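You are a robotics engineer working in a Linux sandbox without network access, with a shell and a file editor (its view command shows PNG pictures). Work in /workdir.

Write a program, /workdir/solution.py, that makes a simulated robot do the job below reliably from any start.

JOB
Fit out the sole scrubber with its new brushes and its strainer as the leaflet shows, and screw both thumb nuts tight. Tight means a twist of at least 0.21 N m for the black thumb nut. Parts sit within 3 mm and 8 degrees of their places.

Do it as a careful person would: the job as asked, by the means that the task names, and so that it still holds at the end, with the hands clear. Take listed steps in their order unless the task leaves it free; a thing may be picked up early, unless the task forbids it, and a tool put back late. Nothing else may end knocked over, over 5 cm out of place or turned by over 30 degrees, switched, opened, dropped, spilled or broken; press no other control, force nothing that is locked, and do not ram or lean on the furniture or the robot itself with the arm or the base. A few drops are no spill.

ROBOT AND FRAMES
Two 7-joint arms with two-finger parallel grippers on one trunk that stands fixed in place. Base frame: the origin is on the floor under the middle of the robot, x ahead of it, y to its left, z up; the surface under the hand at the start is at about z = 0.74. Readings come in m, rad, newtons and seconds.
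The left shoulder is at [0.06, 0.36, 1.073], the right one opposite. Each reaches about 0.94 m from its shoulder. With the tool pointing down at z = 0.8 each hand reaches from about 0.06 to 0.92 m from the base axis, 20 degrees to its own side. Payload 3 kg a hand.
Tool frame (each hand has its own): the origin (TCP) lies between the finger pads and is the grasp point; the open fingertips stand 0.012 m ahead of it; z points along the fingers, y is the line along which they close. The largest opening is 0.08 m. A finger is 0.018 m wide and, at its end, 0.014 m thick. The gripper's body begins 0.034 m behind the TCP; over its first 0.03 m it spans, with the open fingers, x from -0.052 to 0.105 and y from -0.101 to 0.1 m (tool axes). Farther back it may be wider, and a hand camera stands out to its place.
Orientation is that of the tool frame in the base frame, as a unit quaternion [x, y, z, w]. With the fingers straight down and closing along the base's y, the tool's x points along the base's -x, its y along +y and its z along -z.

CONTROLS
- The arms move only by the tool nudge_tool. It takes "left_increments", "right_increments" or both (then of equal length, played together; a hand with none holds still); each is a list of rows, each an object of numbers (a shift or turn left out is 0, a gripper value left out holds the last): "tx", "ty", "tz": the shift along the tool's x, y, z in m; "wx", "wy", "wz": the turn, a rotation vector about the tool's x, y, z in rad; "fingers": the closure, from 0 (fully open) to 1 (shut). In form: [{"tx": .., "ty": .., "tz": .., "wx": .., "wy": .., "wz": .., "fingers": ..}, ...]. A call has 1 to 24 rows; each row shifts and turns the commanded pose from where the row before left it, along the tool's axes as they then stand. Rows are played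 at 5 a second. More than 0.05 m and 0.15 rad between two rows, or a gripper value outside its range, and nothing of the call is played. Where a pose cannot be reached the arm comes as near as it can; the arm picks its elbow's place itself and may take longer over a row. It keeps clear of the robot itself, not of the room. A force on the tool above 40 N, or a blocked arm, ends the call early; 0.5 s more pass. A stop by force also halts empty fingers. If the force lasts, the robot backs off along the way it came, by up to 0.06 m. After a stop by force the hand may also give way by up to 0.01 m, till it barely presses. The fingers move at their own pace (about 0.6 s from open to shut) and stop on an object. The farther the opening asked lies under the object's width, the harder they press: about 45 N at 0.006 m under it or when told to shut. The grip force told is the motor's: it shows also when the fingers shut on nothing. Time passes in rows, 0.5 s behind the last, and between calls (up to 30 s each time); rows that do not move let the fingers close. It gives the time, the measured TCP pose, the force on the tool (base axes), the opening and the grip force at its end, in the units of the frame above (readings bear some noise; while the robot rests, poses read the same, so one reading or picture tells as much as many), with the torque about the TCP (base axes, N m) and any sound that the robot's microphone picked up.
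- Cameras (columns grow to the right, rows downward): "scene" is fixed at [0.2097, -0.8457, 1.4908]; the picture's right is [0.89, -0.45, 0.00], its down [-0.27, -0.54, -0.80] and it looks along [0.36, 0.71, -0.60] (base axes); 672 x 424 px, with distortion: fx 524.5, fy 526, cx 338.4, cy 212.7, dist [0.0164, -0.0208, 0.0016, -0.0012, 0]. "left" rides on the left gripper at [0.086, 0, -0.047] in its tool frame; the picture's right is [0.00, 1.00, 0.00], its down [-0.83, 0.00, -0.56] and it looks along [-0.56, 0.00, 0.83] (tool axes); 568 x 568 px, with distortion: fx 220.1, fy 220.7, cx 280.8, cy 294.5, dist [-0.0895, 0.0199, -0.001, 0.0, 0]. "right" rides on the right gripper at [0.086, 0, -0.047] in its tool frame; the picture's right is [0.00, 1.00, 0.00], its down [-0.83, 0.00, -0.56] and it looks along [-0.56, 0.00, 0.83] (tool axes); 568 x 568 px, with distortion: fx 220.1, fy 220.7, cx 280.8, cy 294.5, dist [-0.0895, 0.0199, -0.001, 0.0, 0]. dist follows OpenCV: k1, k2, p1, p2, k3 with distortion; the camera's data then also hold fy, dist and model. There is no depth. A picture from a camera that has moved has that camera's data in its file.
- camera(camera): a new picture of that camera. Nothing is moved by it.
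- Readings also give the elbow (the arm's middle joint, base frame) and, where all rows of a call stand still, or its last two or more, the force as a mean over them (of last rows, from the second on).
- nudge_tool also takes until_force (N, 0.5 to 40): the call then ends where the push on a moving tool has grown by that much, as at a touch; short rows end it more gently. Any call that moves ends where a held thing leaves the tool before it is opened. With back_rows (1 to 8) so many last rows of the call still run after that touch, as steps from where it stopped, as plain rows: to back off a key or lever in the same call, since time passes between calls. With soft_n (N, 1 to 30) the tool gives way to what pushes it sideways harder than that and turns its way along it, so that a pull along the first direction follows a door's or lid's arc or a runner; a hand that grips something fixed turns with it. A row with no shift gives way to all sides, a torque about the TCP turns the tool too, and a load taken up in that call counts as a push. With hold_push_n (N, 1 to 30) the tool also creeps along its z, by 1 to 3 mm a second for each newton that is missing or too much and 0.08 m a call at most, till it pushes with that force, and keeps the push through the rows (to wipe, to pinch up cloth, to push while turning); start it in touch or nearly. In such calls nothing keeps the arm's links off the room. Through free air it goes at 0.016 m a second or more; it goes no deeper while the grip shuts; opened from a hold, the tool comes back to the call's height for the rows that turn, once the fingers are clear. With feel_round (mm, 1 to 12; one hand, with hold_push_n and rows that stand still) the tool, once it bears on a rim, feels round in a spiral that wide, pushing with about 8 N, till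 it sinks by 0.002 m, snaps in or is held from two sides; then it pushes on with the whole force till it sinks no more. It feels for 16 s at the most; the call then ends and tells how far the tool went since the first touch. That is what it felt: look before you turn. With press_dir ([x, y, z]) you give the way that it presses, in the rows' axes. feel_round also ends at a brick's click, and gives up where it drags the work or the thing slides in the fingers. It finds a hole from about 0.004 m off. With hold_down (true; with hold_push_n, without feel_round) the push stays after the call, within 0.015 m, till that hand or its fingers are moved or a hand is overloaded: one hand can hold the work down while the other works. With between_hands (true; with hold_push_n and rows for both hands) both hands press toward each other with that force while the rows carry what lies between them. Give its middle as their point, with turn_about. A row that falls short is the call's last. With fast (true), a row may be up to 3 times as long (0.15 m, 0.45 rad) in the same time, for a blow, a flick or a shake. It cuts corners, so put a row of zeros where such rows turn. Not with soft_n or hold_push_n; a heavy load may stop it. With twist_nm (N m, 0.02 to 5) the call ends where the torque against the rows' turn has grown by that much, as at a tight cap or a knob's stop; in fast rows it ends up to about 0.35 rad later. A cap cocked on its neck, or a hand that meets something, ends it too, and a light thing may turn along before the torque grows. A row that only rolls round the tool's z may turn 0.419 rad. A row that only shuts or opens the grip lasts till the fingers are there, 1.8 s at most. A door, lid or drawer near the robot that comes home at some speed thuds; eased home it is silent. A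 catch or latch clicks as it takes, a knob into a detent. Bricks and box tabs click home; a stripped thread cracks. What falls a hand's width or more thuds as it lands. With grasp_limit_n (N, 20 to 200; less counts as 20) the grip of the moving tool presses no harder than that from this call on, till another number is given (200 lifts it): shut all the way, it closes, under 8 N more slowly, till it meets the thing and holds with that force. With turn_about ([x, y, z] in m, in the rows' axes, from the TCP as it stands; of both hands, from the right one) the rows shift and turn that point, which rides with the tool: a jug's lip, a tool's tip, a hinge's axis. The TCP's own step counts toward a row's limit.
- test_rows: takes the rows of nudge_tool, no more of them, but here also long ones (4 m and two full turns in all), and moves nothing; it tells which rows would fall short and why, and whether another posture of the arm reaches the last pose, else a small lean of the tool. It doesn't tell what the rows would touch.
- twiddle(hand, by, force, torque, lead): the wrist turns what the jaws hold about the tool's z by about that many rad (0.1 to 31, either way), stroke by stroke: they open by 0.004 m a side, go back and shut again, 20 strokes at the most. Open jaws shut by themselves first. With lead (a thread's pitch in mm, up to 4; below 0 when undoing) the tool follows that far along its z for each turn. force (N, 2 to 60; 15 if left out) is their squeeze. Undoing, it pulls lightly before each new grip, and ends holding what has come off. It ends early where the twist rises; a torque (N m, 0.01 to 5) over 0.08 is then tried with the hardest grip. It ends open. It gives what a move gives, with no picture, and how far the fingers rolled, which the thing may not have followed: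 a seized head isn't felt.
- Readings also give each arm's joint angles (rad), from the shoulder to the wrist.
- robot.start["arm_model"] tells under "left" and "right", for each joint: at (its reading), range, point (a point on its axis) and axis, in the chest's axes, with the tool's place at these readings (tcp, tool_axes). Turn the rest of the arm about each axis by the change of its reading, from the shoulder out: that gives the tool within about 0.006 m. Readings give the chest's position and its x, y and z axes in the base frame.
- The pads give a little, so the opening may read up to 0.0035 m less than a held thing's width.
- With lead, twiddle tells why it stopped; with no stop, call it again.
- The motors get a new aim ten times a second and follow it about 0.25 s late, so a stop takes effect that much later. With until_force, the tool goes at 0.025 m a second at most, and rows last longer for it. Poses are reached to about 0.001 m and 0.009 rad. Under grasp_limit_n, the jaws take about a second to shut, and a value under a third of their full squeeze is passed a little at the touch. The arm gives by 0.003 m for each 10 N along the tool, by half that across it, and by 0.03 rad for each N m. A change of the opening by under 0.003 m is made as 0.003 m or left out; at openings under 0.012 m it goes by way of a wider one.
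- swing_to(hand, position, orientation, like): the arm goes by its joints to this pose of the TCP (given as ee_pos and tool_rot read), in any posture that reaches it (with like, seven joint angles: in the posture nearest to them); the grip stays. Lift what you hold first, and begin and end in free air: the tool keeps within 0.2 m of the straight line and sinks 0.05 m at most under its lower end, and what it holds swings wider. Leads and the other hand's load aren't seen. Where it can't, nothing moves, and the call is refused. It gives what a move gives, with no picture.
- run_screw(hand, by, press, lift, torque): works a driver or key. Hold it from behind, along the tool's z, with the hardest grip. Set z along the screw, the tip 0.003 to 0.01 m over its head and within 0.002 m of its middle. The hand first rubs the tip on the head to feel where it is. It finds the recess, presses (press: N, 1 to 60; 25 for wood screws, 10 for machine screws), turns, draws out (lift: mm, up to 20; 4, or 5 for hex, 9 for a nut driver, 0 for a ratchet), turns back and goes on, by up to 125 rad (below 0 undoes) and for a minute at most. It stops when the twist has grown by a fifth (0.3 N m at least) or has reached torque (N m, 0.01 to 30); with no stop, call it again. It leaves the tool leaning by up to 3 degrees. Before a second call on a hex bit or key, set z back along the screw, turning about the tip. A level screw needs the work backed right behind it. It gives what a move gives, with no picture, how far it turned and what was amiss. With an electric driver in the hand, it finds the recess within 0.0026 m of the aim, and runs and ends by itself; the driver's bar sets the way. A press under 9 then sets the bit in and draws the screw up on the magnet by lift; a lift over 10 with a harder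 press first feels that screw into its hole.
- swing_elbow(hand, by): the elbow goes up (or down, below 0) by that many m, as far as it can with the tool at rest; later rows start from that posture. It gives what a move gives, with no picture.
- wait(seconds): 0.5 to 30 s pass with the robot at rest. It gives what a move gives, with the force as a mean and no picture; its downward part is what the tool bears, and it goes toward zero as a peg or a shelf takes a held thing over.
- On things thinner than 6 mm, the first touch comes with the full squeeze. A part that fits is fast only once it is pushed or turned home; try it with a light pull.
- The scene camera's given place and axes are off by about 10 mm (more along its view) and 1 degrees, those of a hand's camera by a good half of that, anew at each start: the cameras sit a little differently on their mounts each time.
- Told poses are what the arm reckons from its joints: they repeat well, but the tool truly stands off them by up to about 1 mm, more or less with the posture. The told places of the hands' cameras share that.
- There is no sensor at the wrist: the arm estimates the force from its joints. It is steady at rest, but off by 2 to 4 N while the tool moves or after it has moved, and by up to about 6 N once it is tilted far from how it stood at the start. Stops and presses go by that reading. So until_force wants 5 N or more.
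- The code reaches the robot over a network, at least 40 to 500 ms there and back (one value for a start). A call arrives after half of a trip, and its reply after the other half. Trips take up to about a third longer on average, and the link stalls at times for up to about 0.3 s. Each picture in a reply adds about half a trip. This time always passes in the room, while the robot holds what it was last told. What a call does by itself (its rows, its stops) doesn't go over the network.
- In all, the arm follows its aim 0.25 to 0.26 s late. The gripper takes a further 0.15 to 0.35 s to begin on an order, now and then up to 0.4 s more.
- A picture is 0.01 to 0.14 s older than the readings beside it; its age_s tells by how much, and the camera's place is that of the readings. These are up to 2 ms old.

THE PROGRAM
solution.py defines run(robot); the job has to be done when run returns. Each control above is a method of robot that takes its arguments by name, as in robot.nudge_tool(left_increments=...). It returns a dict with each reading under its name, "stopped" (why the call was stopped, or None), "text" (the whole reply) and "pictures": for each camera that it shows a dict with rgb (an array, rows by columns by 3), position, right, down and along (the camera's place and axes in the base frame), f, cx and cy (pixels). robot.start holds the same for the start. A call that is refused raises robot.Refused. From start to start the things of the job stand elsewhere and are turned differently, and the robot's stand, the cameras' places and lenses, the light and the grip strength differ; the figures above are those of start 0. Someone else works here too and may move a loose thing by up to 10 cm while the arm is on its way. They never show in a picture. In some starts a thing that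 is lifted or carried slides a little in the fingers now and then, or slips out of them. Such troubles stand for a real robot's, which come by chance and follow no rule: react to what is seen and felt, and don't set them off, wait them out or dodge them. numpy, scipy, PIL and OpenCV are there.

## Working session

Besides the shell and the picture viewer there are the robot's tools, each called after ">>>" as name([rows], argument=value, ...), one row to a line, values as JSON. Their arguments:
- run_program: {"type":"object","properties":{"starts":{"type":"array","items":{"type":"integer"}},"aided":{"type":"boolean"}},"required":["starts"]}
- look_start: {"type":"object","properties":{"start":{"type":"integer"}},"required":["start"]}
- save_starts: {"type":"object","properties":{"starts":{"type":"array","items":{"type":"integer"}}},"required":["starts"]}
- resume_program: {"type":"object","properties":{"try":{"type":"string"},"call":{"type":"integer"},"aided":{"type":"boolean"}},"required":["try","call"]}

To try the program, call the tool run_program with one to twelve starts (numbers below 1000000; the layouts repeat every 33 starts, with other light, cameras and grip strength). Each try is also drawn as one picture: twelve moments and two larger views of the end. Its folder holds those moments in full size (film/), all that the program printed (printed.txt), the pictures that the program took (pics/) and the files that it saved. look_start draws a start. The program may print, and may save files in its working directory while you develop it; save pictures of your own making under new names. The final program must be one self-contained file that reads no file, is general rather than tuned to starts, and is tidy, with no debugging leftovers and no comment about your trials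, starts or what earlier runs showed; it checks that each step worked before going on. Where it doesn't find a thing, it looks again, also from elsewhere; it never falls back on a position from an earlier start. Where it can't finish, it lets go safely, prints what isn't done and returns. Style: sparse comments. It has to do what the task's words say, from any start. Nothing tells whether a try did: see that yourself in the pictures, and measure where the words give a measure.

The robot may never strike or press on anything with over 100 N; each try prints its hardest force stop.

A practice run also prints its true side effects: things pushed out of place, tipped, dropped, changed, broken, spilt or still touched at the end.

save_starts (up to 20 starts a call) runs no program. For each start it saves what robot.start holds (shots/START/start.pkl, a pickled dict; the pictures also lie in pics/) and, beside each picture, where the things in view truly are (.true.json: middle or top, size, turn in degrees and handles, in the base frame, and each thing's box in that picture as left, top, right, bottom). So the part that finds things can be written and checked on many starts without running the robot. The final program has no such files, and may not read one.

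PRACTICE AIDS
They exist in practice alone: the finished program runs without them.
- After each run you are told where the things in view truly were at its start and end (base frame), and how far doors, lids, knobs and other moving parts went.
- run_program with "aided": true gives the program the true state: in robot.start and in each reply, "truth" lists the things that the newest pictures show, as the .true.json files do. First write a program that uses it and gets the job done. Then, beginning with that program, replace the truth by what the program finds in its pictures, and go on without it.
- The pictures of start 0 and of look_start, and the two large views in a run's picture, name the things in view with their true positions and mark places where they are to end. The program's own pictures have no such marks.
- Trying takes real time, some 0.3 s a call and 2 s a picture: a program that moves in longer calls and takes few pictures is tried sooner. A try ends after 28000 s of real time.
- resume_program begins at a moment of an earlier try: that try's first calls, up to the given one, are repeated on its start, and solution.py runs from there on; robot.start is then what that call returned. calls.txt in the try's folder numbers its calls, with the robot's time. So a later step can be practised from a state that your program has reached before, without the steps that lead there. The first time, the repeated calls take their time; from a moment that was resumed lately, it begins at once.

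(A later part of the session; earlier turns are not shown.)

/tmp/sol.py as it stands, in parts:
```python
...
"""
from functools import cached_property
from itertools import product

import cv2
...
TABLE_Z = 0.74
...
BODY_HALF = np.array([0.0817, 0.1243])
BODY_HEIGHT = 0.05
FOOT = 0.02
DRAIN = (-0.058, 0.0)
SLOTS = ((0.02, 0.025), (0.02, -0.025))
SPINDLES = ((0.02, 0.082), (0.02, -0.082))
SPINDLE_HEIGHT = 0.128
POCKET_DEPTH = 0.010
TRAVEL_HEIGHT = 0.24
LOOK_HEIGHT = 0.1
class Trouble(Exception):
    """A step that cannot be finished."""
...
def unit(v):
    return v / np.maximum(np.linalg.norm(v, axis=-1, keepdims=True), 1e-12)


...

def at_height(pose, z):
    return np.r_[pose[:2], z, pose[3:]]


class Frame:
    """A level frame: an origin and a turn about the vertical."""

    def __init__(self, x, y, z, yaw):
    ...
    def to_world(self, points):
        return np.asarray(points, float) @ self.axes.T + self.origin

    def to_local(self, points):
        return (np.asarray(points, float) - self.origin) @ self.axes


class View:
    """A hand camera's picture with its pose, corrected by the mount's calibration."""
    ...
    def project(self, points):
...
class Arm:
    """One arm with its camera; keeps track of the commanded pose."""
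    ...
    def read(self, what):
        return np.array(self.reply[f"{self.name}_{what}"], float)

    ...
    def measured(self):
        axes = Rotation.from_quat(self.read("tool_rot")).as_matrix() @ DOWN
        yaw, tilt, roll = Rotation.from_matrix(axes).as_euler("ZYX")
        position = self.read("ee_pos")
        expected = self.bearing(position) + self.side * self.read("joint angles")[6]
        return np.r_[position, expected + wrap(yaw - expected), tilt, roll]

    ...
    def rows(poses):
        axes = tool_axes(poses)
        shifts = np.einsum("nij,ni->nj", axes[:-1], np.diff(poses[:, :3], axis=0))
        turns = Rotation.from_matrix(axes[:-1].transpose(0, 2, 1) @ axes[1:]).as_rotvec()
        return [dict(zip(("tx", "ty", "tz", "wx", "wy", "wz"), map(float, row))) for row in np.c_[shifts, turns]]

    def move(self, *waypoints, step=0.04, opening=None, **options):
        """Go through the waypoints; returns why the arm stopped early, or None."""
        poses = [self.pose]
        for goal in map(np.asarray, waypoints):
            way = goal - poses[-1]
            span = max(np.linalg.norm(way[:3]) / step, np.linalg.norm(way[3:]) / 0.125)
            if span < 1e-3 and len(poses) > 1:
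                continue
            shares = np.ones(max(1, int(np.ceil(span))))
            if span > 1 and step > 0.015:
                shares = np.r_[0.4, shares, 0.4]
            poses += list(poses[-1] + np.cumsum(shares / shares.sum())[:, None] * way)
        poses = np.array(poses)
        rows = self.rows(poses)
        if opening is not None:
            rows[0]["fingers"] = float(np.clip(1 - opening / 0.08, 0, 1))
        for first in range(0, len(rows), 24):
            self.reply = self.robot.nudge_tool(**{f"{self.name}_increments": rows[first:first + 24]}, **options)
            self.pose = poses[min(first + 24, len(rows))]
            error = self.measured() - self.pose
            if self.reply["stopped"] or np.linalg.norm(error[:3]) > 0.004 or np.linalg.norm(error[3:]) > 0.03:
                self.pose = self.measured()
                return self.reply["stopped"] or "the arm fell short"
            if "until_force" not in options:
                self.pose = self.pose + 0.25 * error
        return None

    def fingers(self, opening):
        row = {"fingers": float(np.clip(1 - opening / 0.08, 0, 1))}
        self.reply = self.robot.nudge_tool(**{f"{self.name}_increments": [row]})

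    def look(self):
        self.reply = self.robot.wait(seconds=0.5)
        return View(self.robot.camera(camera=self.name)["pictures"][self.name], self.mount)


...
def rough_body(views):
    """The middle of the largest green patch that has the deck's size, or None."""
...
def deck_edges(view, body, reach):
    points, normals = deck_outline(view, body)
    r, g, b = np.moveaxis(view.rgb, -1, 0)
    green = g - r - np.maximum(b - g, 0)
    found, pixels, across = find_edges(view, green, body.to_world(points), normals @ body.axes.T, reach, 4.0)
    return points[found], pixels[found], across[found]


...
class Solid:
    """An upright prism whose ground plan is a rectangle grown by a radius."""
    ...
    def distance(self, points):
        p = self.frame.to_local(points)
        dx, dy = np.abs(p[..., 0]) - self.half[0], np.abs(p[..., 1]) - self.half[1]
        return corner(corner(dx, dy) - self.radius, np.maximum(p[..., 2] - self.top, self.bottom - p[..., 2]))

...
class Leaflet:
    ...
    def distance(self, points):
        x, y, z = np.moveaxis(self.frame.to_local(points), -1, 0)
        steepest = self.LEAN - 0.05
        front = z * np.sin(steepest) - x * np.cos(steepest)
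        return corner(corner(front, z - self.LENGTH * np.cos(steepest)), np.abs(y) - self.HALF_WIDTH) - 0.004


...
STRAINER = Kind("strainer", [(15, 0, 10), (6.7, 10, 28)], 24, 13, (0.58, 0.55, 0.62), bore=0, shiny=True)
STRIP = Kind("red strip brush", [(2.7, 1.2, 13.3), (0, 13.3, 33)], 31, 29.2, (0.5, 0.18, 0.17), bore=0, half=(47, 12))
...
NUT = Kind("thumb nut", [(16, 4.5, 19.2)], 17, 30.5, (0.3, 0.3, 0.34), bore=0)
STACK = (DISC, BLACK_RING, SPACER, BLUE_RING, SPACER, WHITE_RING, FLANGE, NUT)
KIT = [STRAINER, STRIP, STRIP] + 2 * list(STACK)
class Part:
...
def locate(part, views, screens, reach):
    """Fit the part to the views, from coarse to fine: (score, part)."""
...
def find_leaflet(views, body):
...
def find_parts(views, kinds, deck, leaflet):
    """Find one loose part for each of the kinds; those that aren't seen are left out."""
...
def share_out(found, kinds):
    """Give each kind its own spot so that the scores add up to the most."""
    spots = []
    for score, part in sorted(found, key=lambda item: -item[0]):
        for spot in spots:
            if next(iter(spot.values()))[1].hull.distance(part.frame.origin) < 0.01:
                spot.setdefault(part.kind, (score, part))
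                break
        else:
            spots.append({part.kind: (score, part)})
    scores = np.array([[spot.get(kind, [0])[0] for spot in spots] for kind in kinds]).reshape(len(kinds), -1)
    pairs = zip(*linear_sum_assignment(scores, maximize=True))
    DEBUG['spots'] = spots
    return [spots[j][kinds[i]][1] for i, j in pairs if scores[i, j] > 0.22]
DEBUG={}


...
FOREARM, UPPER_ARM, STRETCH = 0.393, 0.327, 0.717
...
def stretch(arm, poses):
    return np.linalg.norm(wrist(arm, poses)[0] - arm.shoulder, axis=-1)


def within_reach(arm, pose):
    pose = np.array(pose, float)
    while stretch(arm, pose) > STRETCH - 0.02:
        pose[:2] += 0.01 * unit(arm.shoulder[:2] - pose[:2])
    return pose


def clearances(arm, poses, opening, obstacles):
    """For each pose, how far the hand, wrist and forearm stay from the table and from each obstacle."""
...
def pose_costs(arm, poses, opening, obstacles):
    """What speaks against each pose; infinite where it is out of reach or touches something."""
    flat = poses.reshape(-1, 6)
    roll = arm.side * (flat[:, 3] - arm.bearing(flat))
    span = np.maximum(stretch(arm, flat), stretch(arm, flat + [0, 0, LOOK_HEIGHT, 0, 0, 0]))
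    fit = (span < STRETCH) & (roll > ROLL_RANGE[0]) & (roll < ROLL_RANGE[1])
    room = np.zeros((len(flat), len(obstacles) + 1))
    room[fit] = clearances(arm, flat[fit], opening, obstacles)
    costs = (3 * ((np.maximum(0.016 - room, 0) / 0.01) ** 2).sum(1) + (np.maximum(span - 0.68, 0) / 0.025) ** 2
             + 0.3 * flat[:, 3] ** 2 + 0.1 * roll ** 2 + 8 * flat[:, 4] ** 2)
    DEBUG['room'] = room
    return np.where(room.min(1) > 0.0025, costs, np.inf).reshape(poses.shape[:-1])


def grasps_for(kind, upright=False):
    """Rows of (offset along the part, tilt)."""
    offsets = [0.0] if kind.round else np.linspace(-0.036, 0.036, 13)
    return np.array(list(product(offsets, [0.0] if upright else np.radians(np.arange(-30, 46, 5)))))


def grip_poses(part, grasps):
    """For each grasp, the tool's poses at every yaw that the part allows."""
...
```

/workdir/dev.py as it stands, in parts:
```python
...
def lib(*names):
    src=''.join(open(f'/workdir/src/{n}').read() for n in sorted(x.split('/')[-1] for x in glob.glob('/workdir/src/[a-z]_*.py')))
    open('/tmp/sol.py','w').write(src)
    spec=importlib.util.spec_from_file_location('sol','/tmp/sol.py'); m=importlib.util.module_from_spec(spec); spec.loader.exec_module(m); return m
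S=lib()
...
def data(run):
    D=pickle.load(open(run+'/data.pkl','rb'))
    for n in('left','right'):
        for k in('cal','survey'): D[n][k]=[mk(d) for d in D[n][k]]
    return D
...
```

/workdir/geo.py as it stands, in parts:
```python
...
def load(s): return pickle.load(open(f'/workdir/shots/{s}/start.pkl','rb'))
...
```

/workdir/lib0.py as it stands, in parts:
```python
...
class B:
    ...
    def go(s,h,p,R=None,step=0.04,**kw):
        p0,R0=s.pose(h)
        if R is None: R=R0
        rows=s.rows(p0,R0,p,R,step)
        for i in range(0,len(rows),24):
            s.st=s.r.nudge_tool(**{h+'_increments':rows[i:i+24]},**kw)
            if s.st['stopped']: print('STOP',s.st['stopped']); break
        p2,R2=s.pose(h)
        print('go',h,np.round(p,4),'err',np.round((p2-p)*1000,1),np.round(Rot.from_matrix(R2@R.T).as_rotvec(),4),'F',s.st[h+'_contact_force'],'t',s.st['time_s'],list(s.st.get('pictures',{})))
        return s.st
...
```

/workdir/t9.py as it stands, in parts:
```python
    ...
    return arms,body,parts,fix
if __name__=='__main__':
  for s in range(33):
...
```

```bash
cd /workdir && df -h /workdir | tail -1 && python - <<'E'
s=open('src/a_base.py').read()
old=s[s.index("        poses = [self.pose]\n        for goal in"):s.index("        rows = self.rows(poses)")]
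new='''        poses = [self.pose]
        for goal in map(np.asarray, waypoints):
            way = goal - poses[-1]
            count = int(np.ceil(max(np.linalg.norm(way[:3]) / step, np.linalg.norm(way[3:]) / 0.125) - 1e-3))
            poses += list(np.linspace(poses[-1], goal, count + 1)[1:])
        if len(poses) == 1:
            poses.append(self.pose)
        if step > 0.015:
            poses.insert(1, 0.7 * poses[0] + 0.3 * poses[1])
            poses.insert(-1, 0.3 * poses[-2] + 0.7 * poses[-1])
        poses = np.array(poses)
'''
s=s.replace(old,new)
s=s.replace('''def at_height(pose, z):
    return np.r_[pose[:2], z, pose[3:]]
''','''def at_height(pose, z):
    return np.r_[pose[:2], z, pose[3:]]


def raised(pose, by):
    return pose + [0, 0, by, 0, 0, 0]
''')
s+='''

def refit_body(view, body):
    """The body's place as this one view shows it, which takes out the arm's error in this posture."""
    x = np.zeros(3)

    def moved(x):
        return Frame(*(body.origin + [x[0], x[1], 0]), body.yaw + x[2])

    for reach in (6, 3):
        points, pixels, across = deck_edges(view, moved(x), reach)
        x = least_squares(lambda x: np.r_[((view.project(moved(x).to_world(points)) - pixels) * across).sum(1),
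                                          x / [0.002, 0.002, 0.01]],
                          x, loss="cauchy", f_scale=0.4, x_scale=[0.001, 0.001, 0.01]).x
    return moved(x)
'''
open('src/a_base.py','w').write(s)
s=open('src/c_plan.py').read()
s=s.replace('''    while stretch(arm, pose) > STRETCH - 0.02:
        pose[:2] += 0.01 * unit(arm.shoulder[:2] - pose[:2])
''','''    for _ in range(3):
        pose[:2] += max(stretch(arm, pose) - STRETCH + 0.005, 0) * unit(arm.shoulder[:2] - pose[:2])
''')
s=s.replace("stretch(arm, flat + [0, 0, LOOK_HEIGHT, 0, 0, 0])","stretch(arm, raised(flat, LOOK_HEIGHT))")
s=s.replace("    DEBUG['room'] = room\n","#D    DEBUG['room'] = room\n")
open('src/c_plan.py','w').write(s)
s=open('src/b_parts.py').read()
s=s.replace("    DEBUG['spots'] = spots\n","#D    DEBUG['spots'] = spots\n").replace("DEBUG={}\n","")
open('src/b_parts.py','w').write(s)
E
cat > src/d_job.py <<'E'


# ---------------------------------------------------------------- the job

Place = namedtuple("Place", "kind x y z")
Plan = namedtuple("Plan", "cost arm part pick place put")
CALIBRATION_POSES = ((-0.04, 0.05, 0.0, -0.3), (0.03, 0.07, 0.9, 0.15), (0.03, 0.05, 0.0, 0.4),
                     (0.0, 0.02, -1.3, 0.1), (-0.03, 0.03, -2.6, 0.0))
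SURVEY_SPOTS = ((0.45, 0.13), (0.62, 0.13), (0.78, 0.15), (0.78, 0.43), (0.62, 0.45), (0.45, 0.43))
SEEN = 0.2


def steps():
    """The leaflet's steps, each a list of places on the body."""
    yield [Place(STRAINER, *DRAIN, -POCKET_DEPTH)]
    yield [Place(STRIP, *slot, -POCKET_DEPTH) for slot in SLOTS]
    z = 0.0
    for kind in STACK:
        yield [Place(kind, *spindle, z) for spindle in SPINDLES]
        z += kind.height


def part_at(place, body):
    return Part(place.kind, Frame(*body.to_world(place[1:]), body.yaw))


class Job:
    def __init__(self, robot):
        self.robot = robot
        self.arms = [Arm(robot, name) for name in ("left", "right")]
        self.leaflet, self.loose, self.fitted = None, [], []

    # ------------------------------------------------------------ getting about

    @staticmethod
    def deck(arm):
        return Solid(0, -BODY_HEIGHT, 0, BODY_HALF, arm.body)

    def obstacles(self, arm, but=None):
        """All that stands on the table but one loose part, or but what belongs to one place."""
        spindles = [s for s in SPINDLES if not isinstance(but, Place) or s != but[1:3]]
        things = [self.deck(arm), Solid(0, -BODY_HEIGHT, 0.008 - BODY_HEIGHT, BODY_HALF + [0, FOOT], arm.body)]
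        things += [Solid(0.006, 0, SPINDLE_HEIGHT, frame=Frame(*arm.body.to_world([*s, 0]), 0)) for s in spindles]
        things += [part_at(p, arm.body).hull for p in self.fitted if p.z < 0 or p[1:3] in spindles]
        things += [part.hull for part in self.loose if part is not but]
        return things + [self.leaflet] * (self.leaflet is not None)

    def travel(self, arm, goal, opening=None):
        """Go up, across and down to the goal."""
        for extra in (0.0, 0.03, 0.06, 0.09):
            ends = [at_height(pose, max(pose[2], arm.table + TRAVEL_HEIGHT + extra)) for pose in (arm.pose, goal)]
            path = np.array([within_reach(arm, pose) for pose in np.linspace(*ends, 25)])
            if self.leaflet is None or (clearances(arm, path, 0.08, [self.leaflet]).min() > 0.02
                                        and self.leaflet.distance(path[:, :3]).min() > 0.1):
                break
        if np.allclose(path, np.linspace(*ends, 25)):
            path = ends
        else:
            path = path[::6]
        stopped = arm.move(*path, goal, opening=opening)
#D        if stopped: log('travel stopped', stopped, arm.pose, goal)
        return stopped

    def park(self, arm):
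        pose = np.array([0.36, arm.side * 0.56, TABLE_Z + 0.3, 0, 0, 0])
        if np.abs(arm.pose - pose).max() > 0.03:
            self.travel(arm, pose)

    def use(self, arm):
        self.park(self.arms[self.arms[0] is arm])

    # ------------------------------------------------------------ looking round

    def find_body(self):
        body = rough_body([View(self.robot.start["pictures"][arm.name], arm.mount) for arm in self.arms])
        for arm in self.arms:
            arm.body = body or Frame(0, 0, TABLE_Z + BODY_HEIGHT, 0)
        for arm, x in product(self.arms, (0.5, 0.65)):
            if body is None:
                self.use(arm)
                self.travel(arm, np.array([x, arm.side * 0.1, TABLE_Z + 0.34, 0, 0, 0]))
                body = rough_body([arm.look()])
        if body is None:
            raise Trouble("the scrubber's body is not to be seen")
        for arm in self.arms:
            arm.body = body

    def calibrate(self, arm):
        """Find the camera's mount and the body from views of the deck and one light touch on it."""
        self.use(arm)
        views = []
        for height in (0.195, 0.24):
            for x, y, yaw, tilt in CALIBRATION_POSES:
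                pose = np.r_[arm.body.to_world([x, arm.side * y, height]), arm.side * yaw, tilt, 0]
                self.travel(arm, within_reach(arm, pose), opening=0.08)
                views.append(arm.look())
            _, body, good = calibrate(views, arm.body)
            if good:
                break
        else:
            raise Trouble(f"the {arm.name} camera does not make out the deck's edges")
        pose = np.r_[body.to_world([-0.045, arm.side * 0.07, 0.024]), 0, 0, 0]
        self.travel(arm, pose, opening=0.02)
        touched = arm.move(raised(pose, -0.024), step=0.002, until_force=5)
        arm.rest()
        deck_z = arm.measured()[2] - 0.012 if touched else None
        arm.mount, arm.body, _ = calibrate(views, body, deck_z)
#D        log('cal', arm.name, arm.mount * 1000, arm.body.origin, round(arm.body.yaw, 4), bool(touched))

    def survey(self, shift=0.0):
        """Find the loose parts afresh, and the leaflet if it is not yet known."""
        views = []
        for arm in sorted(self.arms, key=lambda arm: abs(arm.pose[1])):
            self.use(arm)
            for x, y in SURVEY_SPOTS:
                pose = np.array([x - abs(shift), arm.side * (y + shift), arm.table + 0.25, 8 * shift, 0, 0])
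                self.travel(arm, within_reach(arm, pose), opening=0.08)
                views.append(arm.look())
        self.leaflet = self.leaflet or find_leaflet(views, arm.body)
        if self.leaflet is None:
            raise Trouble("the leaflet's stand is not to be seen")
        wanted = list(KIT)
        for place in self.fitted:
            wanted.remove(place.kind)
        self.loose = find_parts(views, wanted, self.deck(arm), self.leaflet)
#D        log('survey', len(self.loose), 'of', len(wanted)); note('survey', job=self)

    # ------------------------------------------------------------ planning

    def pick_options(self, arm, part, grasps):
        poses = grip_poses(part, grasps)
        return poses, pose_costs(arm, poses, part.kind.width + 0.012, self.obstacles(arm, part))

    def put_options(self, arm, place, grasps):
        poses = grip_poses(part_at(place, arm.body), grasps)
        if place.z >= 0:
            poses[..., 2] = np.maximum(poses[..., 2], arm.body.origin[2] + SPINDLE_HEIGHT - 0.029)
        return poses, pose_costs(arm, poses, release_opening(place.kind), self.obstacles(arm, place))

    def direct_plan(self, part, place):
        grasps = grasps_for(part.kind, upright=part.kind is NUT)
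        plans = []
        for arm in self.arms:
            (picks, pick_costs), (puts, put_costs) = self.pick_options(arm, part, grasps), self.put_options(arm, place, grasps)
            costs = pick_costs.min(1) + put_costs.min(1)
            k = costs.argmin()
            plans.append(Plan(costs[k], arm, part, picks[k, pick_costs[k].argmin()], place, puts[k, put_costs[k].argmin()]))
        return min(plans, key=lambda plan: plan.cost)

    def staging_plan(self, part, place):
        """A way to lay the part down where it can be taken well; its place is None."""
        grasps, best = grasps_for(part.kind), None
        for arm in self.arms:
            picks, costs = self.pick_options(arm, part, grasps)
            k, j = np.unravel_index(costs.argmin(), costs.shape)
            if best is None or costs[k, j] < best.cost:
                best, grasp = Plan(costs[k, j], arm, part, picks[k, j], None, None), grasps[k:k + 1]
        if np.isinf(best.cost):
            return None
        arm = best.arm
        obstacles = self.obstacles(arm, part)
        spots = np.array(list(product(np.arange(0.38, 0.75, 0.02), np.arange(-0.4, 0.41, 0.02), [arm.table])))
        room = np.min([obstacle.distance(spots) for obstacle in obstacles], 0) - part.kind.radius
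        way = np.linalg.norm(spots - part_at(place, arm.body).frame.origin, axis=1)
        for spot in spots[np.argsort(way - 8 * np.minimum(room, 0.05))][:40]:
            laid = Part(part.kind, Frame(*spot, 0))
            puts = grip_poses(laid, grasp)[0]
            costs = pose_costs(arm, puts, part.kind.width + 0.012, obstacles)
            if costs.min() < 12 and self.direct_plan(laid, place).cost < 20:
                return best._replace(place=laid, put=puts[costs.argmin()])
        return None

    def choose(self, places):
        parts = [part for part in self.loose if part.kind is places[0].kind]
        plans = {(part, place): self.direct_plan(part, place) for part in parts for place in places}
        count = min(len(parts), len(places))
        if not count:
            return None
        pairings = [[plans[pair] for pair in zip(some, others)]
                    for some in permutations(parts, count) for others in combinations(places, count)]
        pairing = min(pairings, key=lambda pairing: sum(min(plan.cost, 100) for plan in pairing))
        plan = min(pairing, key=lambda plan: plan.cost)
        if plan.cost > 20:
            staged = self.staging_plan(plan.part, plan.place)
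            if staged and staged.cost + 15 < plan.cost:
                return staged
        return plan if np.isfinite(plan.cost) else None

    # ------------------------------------------------------------ handling

    def take(self, plan):
        """Look at the part closely and grip it. Returns the view of it in the fingers, or None."""
        arm, part, kind = plan.arm, plan.part, plan.part.kind
        opening = kind.width + 0.012
        self.use(arm)
        if self.travel(arm, raised(plan.pick, LOOK_HEIGHT), opening=0.08):
            return None
        view = arm.look()
        score, seen = locate(part, [view], [self.deck(arm)], 0.008)
#D        note('pick', view, part=seen); log(' look %.2f' % score, (seen.frame.origin - part.frame.origin)[:2] * 1000)
        if score < SEEN:
            return None
        pose = np.r_[seen.frame.to_world(part.frame.to_local(plan.pick[:3])), plan.pick[3:]]
        pose[3] += seen.frame.yaw - part.frame.yaw
        part.frame = seen.frame
        arm.move(raised(pose, LOOK_HEIGHT - 0.01), opening=opening)
        stopped = arm.move(pose, step=0.005, until_force=8)
        if stopped and arm.pose[2] > pose[2] + 0.002:
#D            log(' descent stopped', stopped, (arm.pose - pose) * 1000, arm.read('contact_force'))
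            arm.move(raised(arm.pose, LOOK_HEIGHT))
            return None
        arm.fingers(0)
        view = arm.look()
#D        note('grip', view, part=part, gap=arm.gap, pose=arm.measured()); log(' gap %.1f' % ((arm.gap - kind.width) * 1000), (arm.measured() - pose) * 1000)
        if abs(arm.gap - kind.width) > 0.003:
            arm.fingers(opening)
            arm.move(raised(pose, LOOK_HEIGHT))
            return None
        return view

    def carry(self, arm, kind, goal):
        lifted = arm.move(raised(arm.pose, LOOK_HEIGHT))
        stopped = lifted or self.travel(arm, goal)
#D        if stopped: log(' carry stopped', stopped, arm.gap)
        return not stopped and abs(arm.gap - kind.width) < 0.003

    def lay_down(self, plan):
        arm, pose = plan.arm, plan.put
        if not self.carry(arm, plan.part.kind, raised(pose, 0.04)):
            return False
        arm.move(raised(pose, -0.006), step=0.004, until_force=6)
        arm.fingers(min(plan.part.kind.width + 0.02, 0.08))
        arm.move(raised(arm.pose, LOOK_HEIGHT))
        return False

    def put(self, plan, gripped):
        arm, place, kind = plan.arm, plan.place, plan.part.kind
        over = within_reach(arm, at_height(plan.put, arm.table + TRAVEL_HEIGHT))
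        if not self.carry(arm, kind, over):
            return False
        view = arm.look()
        body = refit_body(view, arm.body)
#D        note('over', view, gap=arm.gap, body=body); log(' body', (body.origin - arm.body.origin)[:2] * 1000, round(body.yaw - arm.body.yaw, 4), 'gap %.1f' % ((arm.gap - kind.width) * 1000))
        pose = np.r_[body.to_world(arm.body.to_local(plan.put[:3])), plan.put[3] + body.yaw - arm.body.yaw, plan.put[4:]]
        arm.move(at_height(pose, over[2] - 0.015))
        if kind is NUT:
            done = self.screw(arm, pose)
        else:
            stopped = arm.move(raised(pose, -0.004 * (place.z < 0)), step=0.004, until_force=8)
            arm.rest()
#D            log(' in', bool(stopped), (arm.measured() - pose) * 1000, arm.read('contact_force')); note('in', arm.look())
            done = arm.measured()[2] < pose[2] + 0.003
            arm.fingers(release_opening(kind))
        arm.move(at_height(arm.pose, over[2] - 0.03))
        self.travel(arm, over, opening=0.08)
        view = arm.look()
        score, seen = locate(part_at(place, body), [view], [self.deck(arm)][:place.z >= 0] or [self.leaflet], 0.004)
#D        note('done', view, place=place, body=body); log(' seated %.2f' % score, (seen.frame.origin - part_at(place, body).frame.origin)[:2] * 1000)
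        return done

    def screw(self, arm, pose):
        arm.move(pose, step=0.003, until_force=6)
#D        log(' nut touch', (arm.measured() - pose) * 1000)
        for _ in range(6):
            arm.reply = self.robot.twiddle(hand=arm.name, by=25, force=30, torque=0.3, lead=1.25)
            arm.pose = arm.measured()
#D            log(' twiddle', arm.reply['stopped'], arm.reply['fingers rolled'], (arm.pose - pose)[:3] * 1000, arm.read('wrist_torque'))
            if arm.reply["stopped"] and "torque" in arm.reply["stopped"]:
                return True
        return False

    def fit(self, places):
        places, failures = list(places), 0
        while places:
            plan = self.choose(places)
#D            log(places[0].kind.name, *((plan.arm.name, '%.1f' % plan.cost, plan.pick, plan.put, type(plan.place).__name__) if plan else ('no plan',)))
            gripped = plan and self.take(plan)
            if gripped and isinstance(plan.place, Part):
                self.lay_down(plan)
                plan.part.frame = plan.place.frame
            elif gripped and self.put(plan, gripped):
                places.remove(plan.place)
                self.loose.remove(plan.part)
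                self.fitted.append(plan.place)
            else:
                failures += 1
                if failures > 3:
                    raise Trouble(f"a {places[0].kind.name} could not be fitted")
                self.survey(0.03 * (failures % 3 - 1))

    def work(self):
        self.find_body()
        for arm in self.arms:
            self.calibrate(arm)
        self.survey()
        for places in steps():
            self.fit(places)


def release_opening(kind):
    return kind.width + (0.006 if kind is STRIP else 0.012)


def run(robot):
#D    robot = Spy(robot)
    job = Job(robot)
    try:
        job.work()
    except Trouble as trouble:
        print("Not done:", trouble)
    for arm in job.arms:
        job.park(arm)
#D    robot.finish()
E
cat > src/dbg.py <<'E'

import pickle
DEBUG = {}
NOTES = []
np.set_printoptions(precision=3, suppress=True, linewidth=200)
LOG = []
def log(*a):
    LOG.append('%d ' % DEBUG.get('calls', 0) + ' '.join(str(np.round(x, 3 if np.abs(x).max() < 4 and len(x) != 2 else 1).tolist()) if isinstance(x, np.ndarray) else str(x) for x in a))
    if len(LOG) % 10 == 0: open('log.txt', 'w').write('\n'.join(LOG) + '\n')
def plain(x):
    if isinstance(x, Frame): return ('Frame', *x.origin, x.yaw)
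    if isinstance(x, Part): return ('Part', x.kind.name, plain(x.frame))
    if isinstance(x, Place): return ('Place', x.kind.name, *x[1:])
    if isinstance(x, Job): return dict(loose=[plain(p) for p in x.loose], leaflet=plain(x.leaflet.frame), bodies=[plain(a.body) for a in x.arms], mounts=[a.mount for a in x.arms])
    return x
def note(label, view=None, **info):
    d = dict(label=label, call=DEBUG.get('calls'), **{k: plain(v) for k, v in info.items()})
    if view is not None:
        d['view'] = {k: v for k, v in view.__dict__.items() if k not in ('rgb', 'edges', 'red_edges')}; d['pic'] = DEBUG['pic']; d['truth'] = DEBUG.get('truth')
    NOTES.append(d)
class Spy:
    def __init__(self, robot):
        self.r, self.start, self.Refused = robot, robot.start, robot.Refused; DEBUG['calls'] = 0
    def __getattr__(self, name):
        def call(**k):
            rep = getattr(self.r, name)(**k); DEBUG['calls'] += 1
            if name == 'camera': DEBUG['pic'] = '%03d_%s' % (DEBUG['calls'], k['camera']); DEBUG['truth'] = rep.get('truth')
            for key in rep:
                if 'sound' in key or 'heard' in key: log('  SOUND', rep[key])
            if rep.get('stopped') and 'changed by as much' not in rep['stopped'] and name != 'twiddle': log('  STOP', rep['stopped'])
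            return rep
        return call
    def finish(self):
        open('log.txt', 'w').write('\n'.join(LOG) + '\n'); pickle.dump(NOTES, open('notes.pkl', 'wb'))
E
cat > build.py <<'E'
import sys,glob,re
def build(debug):
    src=''.join(open(f).read() for f in sorted(glob.glob('/workdir/src/[a-z]_*.py')))
    if debug: return re.sub(r'(?m)^#D','',src)+open('/workdir/src/dbg.py').read()
    return re.sub(r'(?m)^#D.*\n','',src)
if __name__=='__main__':
    s=build('final' not in sys.argv); compile(s,'solution.py','exec'); open('/workdir/solution.py','w').write(s); print(len(s.splitlines()),'lines')
E
python - <<'E'
s=open('/workdir/src/a_base.py').read()
s=s.replace("from functools import cached_property\nfrom itertools import product\n","from collections import namedtuple\nfrom functools import cached_property\nfrom itertools import combinations, permutations, product\n")
s=s.replace('''    def look(self):
        self.reply = self.robot.wait(seconds=0.5)
''','''    def rest(self):
        self.reply = self.robot.wait(seconds=0.5)

    def look(self):
        self.rest()
''')
open('/workdir/src/a_base.py','w').write(s)
s=open('/workdir/dev.py').read()
a=s.index("    src=''.join"); b=s.index("    open('/tmp/sol.py'")
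s=s[:a]+"    from build import build; src=build(True)\n"+s[b:]
open('/workdir/dev.py','w').write(s)
E
python build.py && cat > sim.py <<'E'
# dry-run the planner on surveyed layouts
from dev import *
import types,time
def mkjob(s,loose,leaf,bodies):
    J=S.Job(types.SimpleNamespace(start=pickle.load(open(f'shots/{s%33}/start.pkl','rb'))))
    for a,b in zip(J.arms,bodies): a.body=b
    J.loose=loose; J.leaflet=leaf; return J
def dry(J,s,verbose=False):
    out=[];t0=time.time();tmax=0
    for places in S.steps():
        n=0
        while places:
            t=time.time(); p=J.choose(places); tmax=max(tmax,time.time()-t); n+=1
            if p is None or n>6:
                q=[q for q in J.loose if q.kind is places[0].kind]; out.append('FAIL %s %s'%(places[0].kind.name,[x.frame.origin[:2] for x in q]))
                if q: J.loose.remove(q[0])
                J.fitted.append(places.pop()); continue
            st=not isinstance(p.place,S.Place)
            if verbose or st or p.cost>(18 if p.part.kind is S.STRIP else 12): out.append('%s%s %s c%.0f y%.0f t%.0f r%.0f'%('STAGE '*st,p.part.kind.name,p.arm.name[0],p.cost,*np.degrees(p.pick[3:6]))+(' %s %s'%(p.pick[:3],p.put) if verbose else ''))
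            if st: p.part.frame=p.place.frame
            else: places.remove(p.place); J.loose.remove(p.part); J.fitted.append(p.place)
    print(s,'t%.0f/%.0f'%(time.time()-t0,tmax),('\n  ' if verbose else '; ').join(out))
if __name__=='__main__':
  for s in map(int,sys.argv[1:]):
    D=data(f'runs/008_start{s}'); V=[v for n in('left','right') for v in D[n]['survey']]
    B=[S.Frame(*D[n]['body']) for n in('left','right')]; L=S.find_leaflet(V,B[1])
    dry(mkjob(s,S.find_parts(V,S.KIT,S.Solid(0,-0.05,0,S.BODY_HALF,B[1]),L),L,B),s,s==3)
E
python sim.py 3 0 10 12 15 20 26 27 29 31
```

```text
/dev/vda        252G  2.2G   79G   3% /
1021 lines
3 t3/0 strainer r c9 y10 t-20 r0 [ 0.906 -0.259  0.767] [ 0.557  0.099  0.807  0.175 -0.349  0.   ]
  red strip brush r c3 y13 t-20 r0 [ 0.753 -0.208  0.774] [ 0.599  0.074  0.814  0.002 -0.349  0.   ]
  red strip brush l c17 y-33 t5 r-0 [0.815 0.16  0.772] [0.667 0.126 0.812 0.003 0.087 0.   ]
  splash disc l c0 y-20 t0 r-0 [0.519 0.318 0.757] [ 0.638  0.018  0.889 -0.175  0.    -0.   ]
  splash disc l c4 y20 t10 r0 [0.759 0.05  0.758] [0.637 0.182 0.889 0.    0.175 0.   ]
  black ring l c0 y-10 t0 r-0 [0.466 0.031 0.754] [0.637 0.182 0.889 0.    0.    0.   ]
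  black ring l c1 y20 t-10 r0 [0.847 0.493 0.756] [ 0.638  0.018  0.889 -0.175 -0.175 -0.   ]
  spacer l c0 y0 t0 r0 [0.735 0.404 0.754] [0.637 0.182 0.889 0.    0.    0.   ]
  spacer r c0 y0 t0 r0 [ 0.646 -0.374  0.754] [0.635 0.017 0.889 0.175 0.    0.   ]
  blue ring r c0 y0 t0 r0 [ 0.511 -0.279  0.754] [0.635 0.017 0.889 0.175 0.    0.   ]
  blue ring l c0 y0 t-5 r0 [0.841 0.402 0.755] [ 0.637  0.182  0.889  0.    -0.087  0.   ]
  spacer l c1 y-70 t-5 r-0 [0.682 0.289 0.755] [ 0.637  0.182  0.889  0.    -0.087  0.   ]
  spacer r c1 y-70 t10 r-0 [ 0.755 -0.033  0.756] [0.635 0.017 0.889 0.175 0.175 0.   ]
  white ring l c0 y0 t0 r0 [0.638 0.394 0.754] [0.637 0.182 0.889 0.    0.    0.   ]
  white ring r c0 y0 t0 r0 [ 0.744 -0.288  0.754] [0.635 0.017 0.889 0.175 0.    0.   ]
  clamp flange l c0 y0 t0 r0 [0.683 0.51  0.754] [0.637 0.182 0.906 0.    0.    0.   ]
  clamp flange r c0 y0 t0 r0 [ 0.673 -0.164  0.754] [0.635 0.017 0.906 0.175 0.    0.   ]
  thumb nut l c0 y10 t0 r0 [0.44  0.502 0.757] [0.637 0.182 0.921 0.    0.    0.   ]
  thumb nut r c0 y10 t0 r0 [ 0.548 -0.162  0.757] [0.635 0.017 0.921 0.175 0.    0.   ]
0 t3/1 
10 t3/0 spacer r c20 y200 t40 r0
12 t3/1 
15 t3/1 
20 t3/1 FAIL blue ring [array([0.846, 0.033])]
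26 t3/1 
27 t3/1 
29 t3/0 
31 t3/0 spacer r c14 y200 t40 r0
```

>>> run_program(starts=[3,0,15,29], aided=true)

```text
start 3: the program ran to its end; ended at 321 s after 200 calls; force stops 0; side effects: none; picture: runs/010_start3/film.png
truly, at the start (base frame, m): splash disc middle [0.518, 0.319, 0.747], turned 60.0 degrees; black brush ring middle [0.847, 0.494, 0.75], turned 100.0 degrees; orange spacer middle [0.68, 0.289, 0.747], turned 70.0 degrees; blue brush ring middle [0.841, 0.401, 0.75], turned -7.0 degrees; orange spacer middle [0.733, 0.404, 0.747], turned 48.0 degrees; white brush ring middle [0.636, 0.394, 0.75], turned -60.0 degrees; clamp flange middle [0.682, 0.509, 0.746], turned -174.0 degrees; red strip brush middle [0.787, 0.176, 0.757], turned -123.0 degrees; splash disc middle [0.757, 0.05, 0.747], turned 56.0 degrees; black brush ring middle [0.464, 0.031, 0.75], turned -131.0 degrees; orange spacer middle [0.646, -0.373, 0.747], turned 94.0 degrees; blue brush ring middle [0.511, -0.279, 0.75], turned 126.0 degrees; orange spacer middle [0.754, -0.033, 0.747], turned -177.0 degrees; white brush ring middle [0.744, -0.288, 0.75], turned -34.0 degrees; clamp flange middle [0.673, -0.163, 0.746], turned -45.0 degrees; red strip brush middle [0.788, -0.2, 0.757], turned -77.0 degrees
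truly, at the end (base frame, m): splash disc middle [0.518, 0.319, 0.747], turned 60.0 degrees; black brush ring middle [0.847, 0.494, 0.75], turned 100.0 degrees; orange spacer middle [0.68, 0.289, 0.747], turned 70.0 degrees; blue brush ring middle [0.841, 0.401, 0.75], turned -7.0 degrees; orange spacer middle [0.733, 0.404, 0.747], turned 48.0 degrees; white brush ring middle [0.636, 0.394, 0.75], turned -60.0 degrees; clamp flange middle [0.682, 0.509, 0.746], turned -174.0 degrees; red strip brush middle [0.787, 0.176, 0.757], turned -123.0 degrees; splash disc middle [0.757, 0.05, 0.747], turned 56.0 degrees; black brush ring middle [0.464, 0.031, 0.75], turned -131.0 degrees; orange spacer middle [0.646, -0.373, 0.747], turned 94.0 degrees; blue brush ring middle [0.511, -0.279, 0.75], turned 126.0 degrees; orange spacer middle [0.754, -0.033, 0.747], turned -177.0 degrees; white brush ring middle [0.744, -0.288, 0.75], turned -34.0 degrees; clamp flange middle [0.673, -0.163, 0.746], turned -45.0 degrees; red strip brush middle [0.788, -0.2, 0.757], turned -77.0 degrees
Not done: a strainer could not be fitted

start 0: the program ran to its end; ended at 353 s after 223 calls; force stops 0; side effects: none; picture: runs/010_start0/film.png
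truly, at the start (base frame, m): splash disc middle [0.475, 0.186, 0.747], turned -166.0 degrees; black brush ring middle [0.66, 0.307, 0.75], turned 39.0 degrees; orange spacer middle [0.575, 0.18, 0.747], turned 178.0 degrees; blue brush ring middle [0.654, 0.431, 0.75], turned -60.0 degrees; orange spacer middle [0.448, 0.437, 0.747], turned -149.0 degrees; white brush ring middle [0.536, 0.319, 0.75], turned -45.0 degrees; clamp flange middle [0.798, 0.481, 0.746], turned -14.0 degrees; red strip brush middle [0.8, 0.293, 0.757], turned 153.0 degrees; splash disc middle [0.652, -0.458, 0.747], turned 175.0 degrees; black brush ring middle [0.899, -0.299, 0.75], turned -53.0 degrees; orange spacer middle [0.517, -0.221, 0.747], turned -8.0 degrees; blue brush ring middle [0.897, -0.425, 0.75], turned 59.0 degrees; orange spacer middle [0.536, -0.366, 0.747], turned -37.0 degrees; white brush ring middle [0.746, -0.249, 0.75], turned 27.0 degrees; clamp flange middle [0.693, -0.332, 0.746], turned -138.0 degrees; red strip brush middle [0.794, -0.119, 0.757], turned 16.0 degrees
truly, at the end (base frame, m): splash disc middle [0.475, 0.186, 0.747], turned -166.0 degrees; black brush ring middle [0.66, 0.307, 0.75], turned 39.0 degrees; orange spacer middle [0.575, 0.18, 0.747], turned 178.0 degrees; blue brush ring middle [0.654, 0.431, 0.75], turned -60.0 degrees; orange spacer middle [0.448, 0.437, 0.747], turned -149.0 degrees; white brush ring middle [0.536, 0.319, 0.75], turned -45.0 degrees; clamp flange middle [0.798, 0.481, 0.746], turned -14.0 degrees; red strip brush middle [0.8, 0.293, 0.757], turned 153.0 degrees; splash disc middle [0.652, -0.458, 0.747], turned 175.0 degrees; black brush ring middle [0.899, -0.299, 0.75], turned -53.0 degrees; orange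 spacer middle [0.517, -0.221, 0.747], turned -8.0 degrees; blue brush ring middle [0.897, -0.425, 0.75], turned 59.0 degrees; orange spacer middle [0.536, -0.366, 0.747], turned -37.0 degrees; white brush ring middle [0.746, -0.249, 0.75], turned 27.0 degrees; clamp flange middle [0.693, -0.332, 0.746], turned -138.0 degrees; red strip brush middle [0.794, -0.119, 0.757], turned 16.0 degrees
Not done: a strainer could not be fitted

start 15: the program crashed; ended at 538 s after 262 calls; force stops 0; side effects: none; picture: runs/010_start15/film.png
truly, at the start (base frame, m): splash disc middle [0.624, 0.251, 0.747], turned 8.0 degrees; black brush ring middle [0.481, 0.2, 0.75], turned 29.0 degrees; orange spacer middle [0.746, 0.131, 0.747], turned 74.0 degrees; blue brush ring middle [0.884, 0.404, 0.75], turned 53.0 degrees; orange spacer middle [0.509, 0.113, 0.747], turned -77.0 degrees; white brush ring middle [0.512, 0.312, 0.75], turned 7.0 degrees; clamp flange middle [0.711, 0.348, 0.746], turned 134.0 degrees; red strip brush middle [0.889, 0.494, 0.757], turned 82.0 degrees; splash disc middle [0.497, -0.107, 0.747], turned 63.0 degrees; black brush ring middle [0.859, -0.216, 0.75], turned 21.0 degrees; orange spacer middle [0.759, 0.053, 0.747], turned 160.0 degrees; blue brush ring middle [0.491, -0.273, 0.75], turned 54.0 degrees; orange spacer middle [0.616, -0.154, 0.747], turned -63.0 degrees; white brush ring middle [0.744, -0.198, 0.75], turned 104.0 degrees; clamp flange middle [0.663, -0.283, 0.746], turned 3.0 degrees; red strip brush middle [0.779, -0.068, 0.757], turned -63.0 degrees
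truly, at the end (base frame, m): splash disc middle [0.635, 0.132, 0.797], turned -8.0 degrees; black brush ring middle [0.635, 0.132, 0.814], turned 40.0 degrees; orange spacer middle [0.746, 0.131, 0.747], turned 74.0 degrees; blue brush ring middle [0.884, 0.404, 0.75], turned 53.0 degrees; orange spacer middle [0.509, 0.113, 0.747], turned -77.0 degrees; white brush ring middle [0.512, 0.312, 0.75], turned 7.0 degrees; clamp flange middle [0.711, 0.348, 0.746], turned 134.0 degrees; red strip brush middle [0.635, 0.075, 0.796], turned 90.0 degrees; splash disc middle [0.635, -0.032, 0.797], turned 75.0 degrees; black brush ring middle [0.859, -0.216, 0.75], turned 21.0 degrees; orange spacer middle [0.759, 0.053, 0.747], turned 160.0 degrees; blue brush ring middle [0.491, -0.273, 0.75], turned 54.0 degrees; orange spacer middle [0.616, -0.154, 0.747], turned -63.0 degrees; white brush ring middle [0.744, -0.198, 0.75], turned 104.0 degrees; clamp flange middle [0.663, -0.283, 0.746], turned 3.0 degrees; red strip brush middle [0.634, 0.025, 0.796], turned -90.0 degrees
Traceback (most recent call last):
  File "solution.py", line 982, in run
    job.work()
    ~~~~~~~~^^
  File "solution.py", line 971, in work
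    self.fit(places)
    ~~~~~~~~^^^^^^^^
  File "solution.py", line 955, in fit
    elif gripped and self.put(plan, gripped):
                     ~~~~~~~~^^^^^^^^^^^^^^^
  File "solution.py", line 931, in put
    score, seen = locate(part_at(place, body), [view], [self.deck(arm)][:place.z >= 0] or [self.leaflet], 0.004)
                                                       ~~~~~~~~~~~~~~~~^^^^^^^^^^^^^^^
TypeError: slice indices must be integers or None or have an __index__ method

start 29: the program ran to its end; ended at 311 s after 212 calls; force stops 0; side effects: none; picture: runs/010_start29/film.png
truly, at the start (base frame, m): splash disc middle [0.371, 0.278, 0.747], turned -117.0 degrees; black brush ring middle [0.628, 0.347, 0.75], turned 177.0 degrees; orange spacer middle [0.781, 0.417, 0.747], turned 35.0 degrees; blue brush ring middle [0.635, 0.143, 0.75], turned -164.0 degrees; orange spacer middle [0.746, 0.181, 0.747], turned -60.0 degrees; white brush ring middle [0.656, 0.252, 0.75], turned -78.0 degrees; clamp flange middle [0.508, 0.201, 0.746], turned -151.0 degrees; red strip brush middle [0.405, 0.037, 0.757], turned 176.0 degrees; splash disc middle [0.517, -0.374, 0.747], turned 35.0 degrees; black brush ring middle [0.797, -0.421, 0.75], turned -107.0 degrees; orange spacer middle [0.626, -0.452, 0.747], turned -102.0 degrees; blue brush ring middle [0.423, -0.514, 0.75], turned -129.0 degrees; orange spacer middle [0.749, -0.278, 0.747], turned 102.0 degrees; white brush ring middle [0.745, -0.517, 0.75], turned 154.0 degrees; clamp flange middle [0.605, -0.264, 0.746], turned -166.0 degrees; red strip brush middle [0.68, -0.346, 0.757], turned 159.0 degrees
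truly, at the end (base frame, m): splash disc middle [0.371, 0.278, 0.747], turned -117.0 degrees; black brush ring middle [0.628, 0.347, 0.75], turned 177.0 degrees; orange spacer middle [0.781, 0.417, 0.747], turned 35.0 degrees; blue brush ring middle [0.635, 0.143, 0.75], turned -164.0 degrees; orange spacer middle [0.746, 0.181, 0.747], turned -60.0 degrees; white brush ring middle [0.656, 0.252, 0.75], turned -78.0 degrees; clamp flange middle [0.508, 0.201, 0.746], turned -151.0 degrees; red strip brush middle [0.405, 0.037, 0.757], turned 176.0 degrees; splash disc middle [0.517, -0.374, 0.747], turned 35.0 degrees; black brush ring middle [0.797, -0.421, 0.75], turned -107.0 degrees; orange spacer middle [0.626, -0.452, 0.747], turned -102.0 degrees; blue brush ring middle [0.423, -0.514, 0.75], turned -129.0 degrees; orange spacer middle [0.749, -0.278, 0.747], turned 102.0 degrees; white brush ring middle [0.745, -0.517, 0.75], turned 154.0 degrees; clamp flange middle [0.605, -0.264, 0.746], turned -166.0 degrees; red strip brush middle [0.68, -0.346, 0.757], turned 159.0 degrees
Not done: a strainer could not be fitted
```

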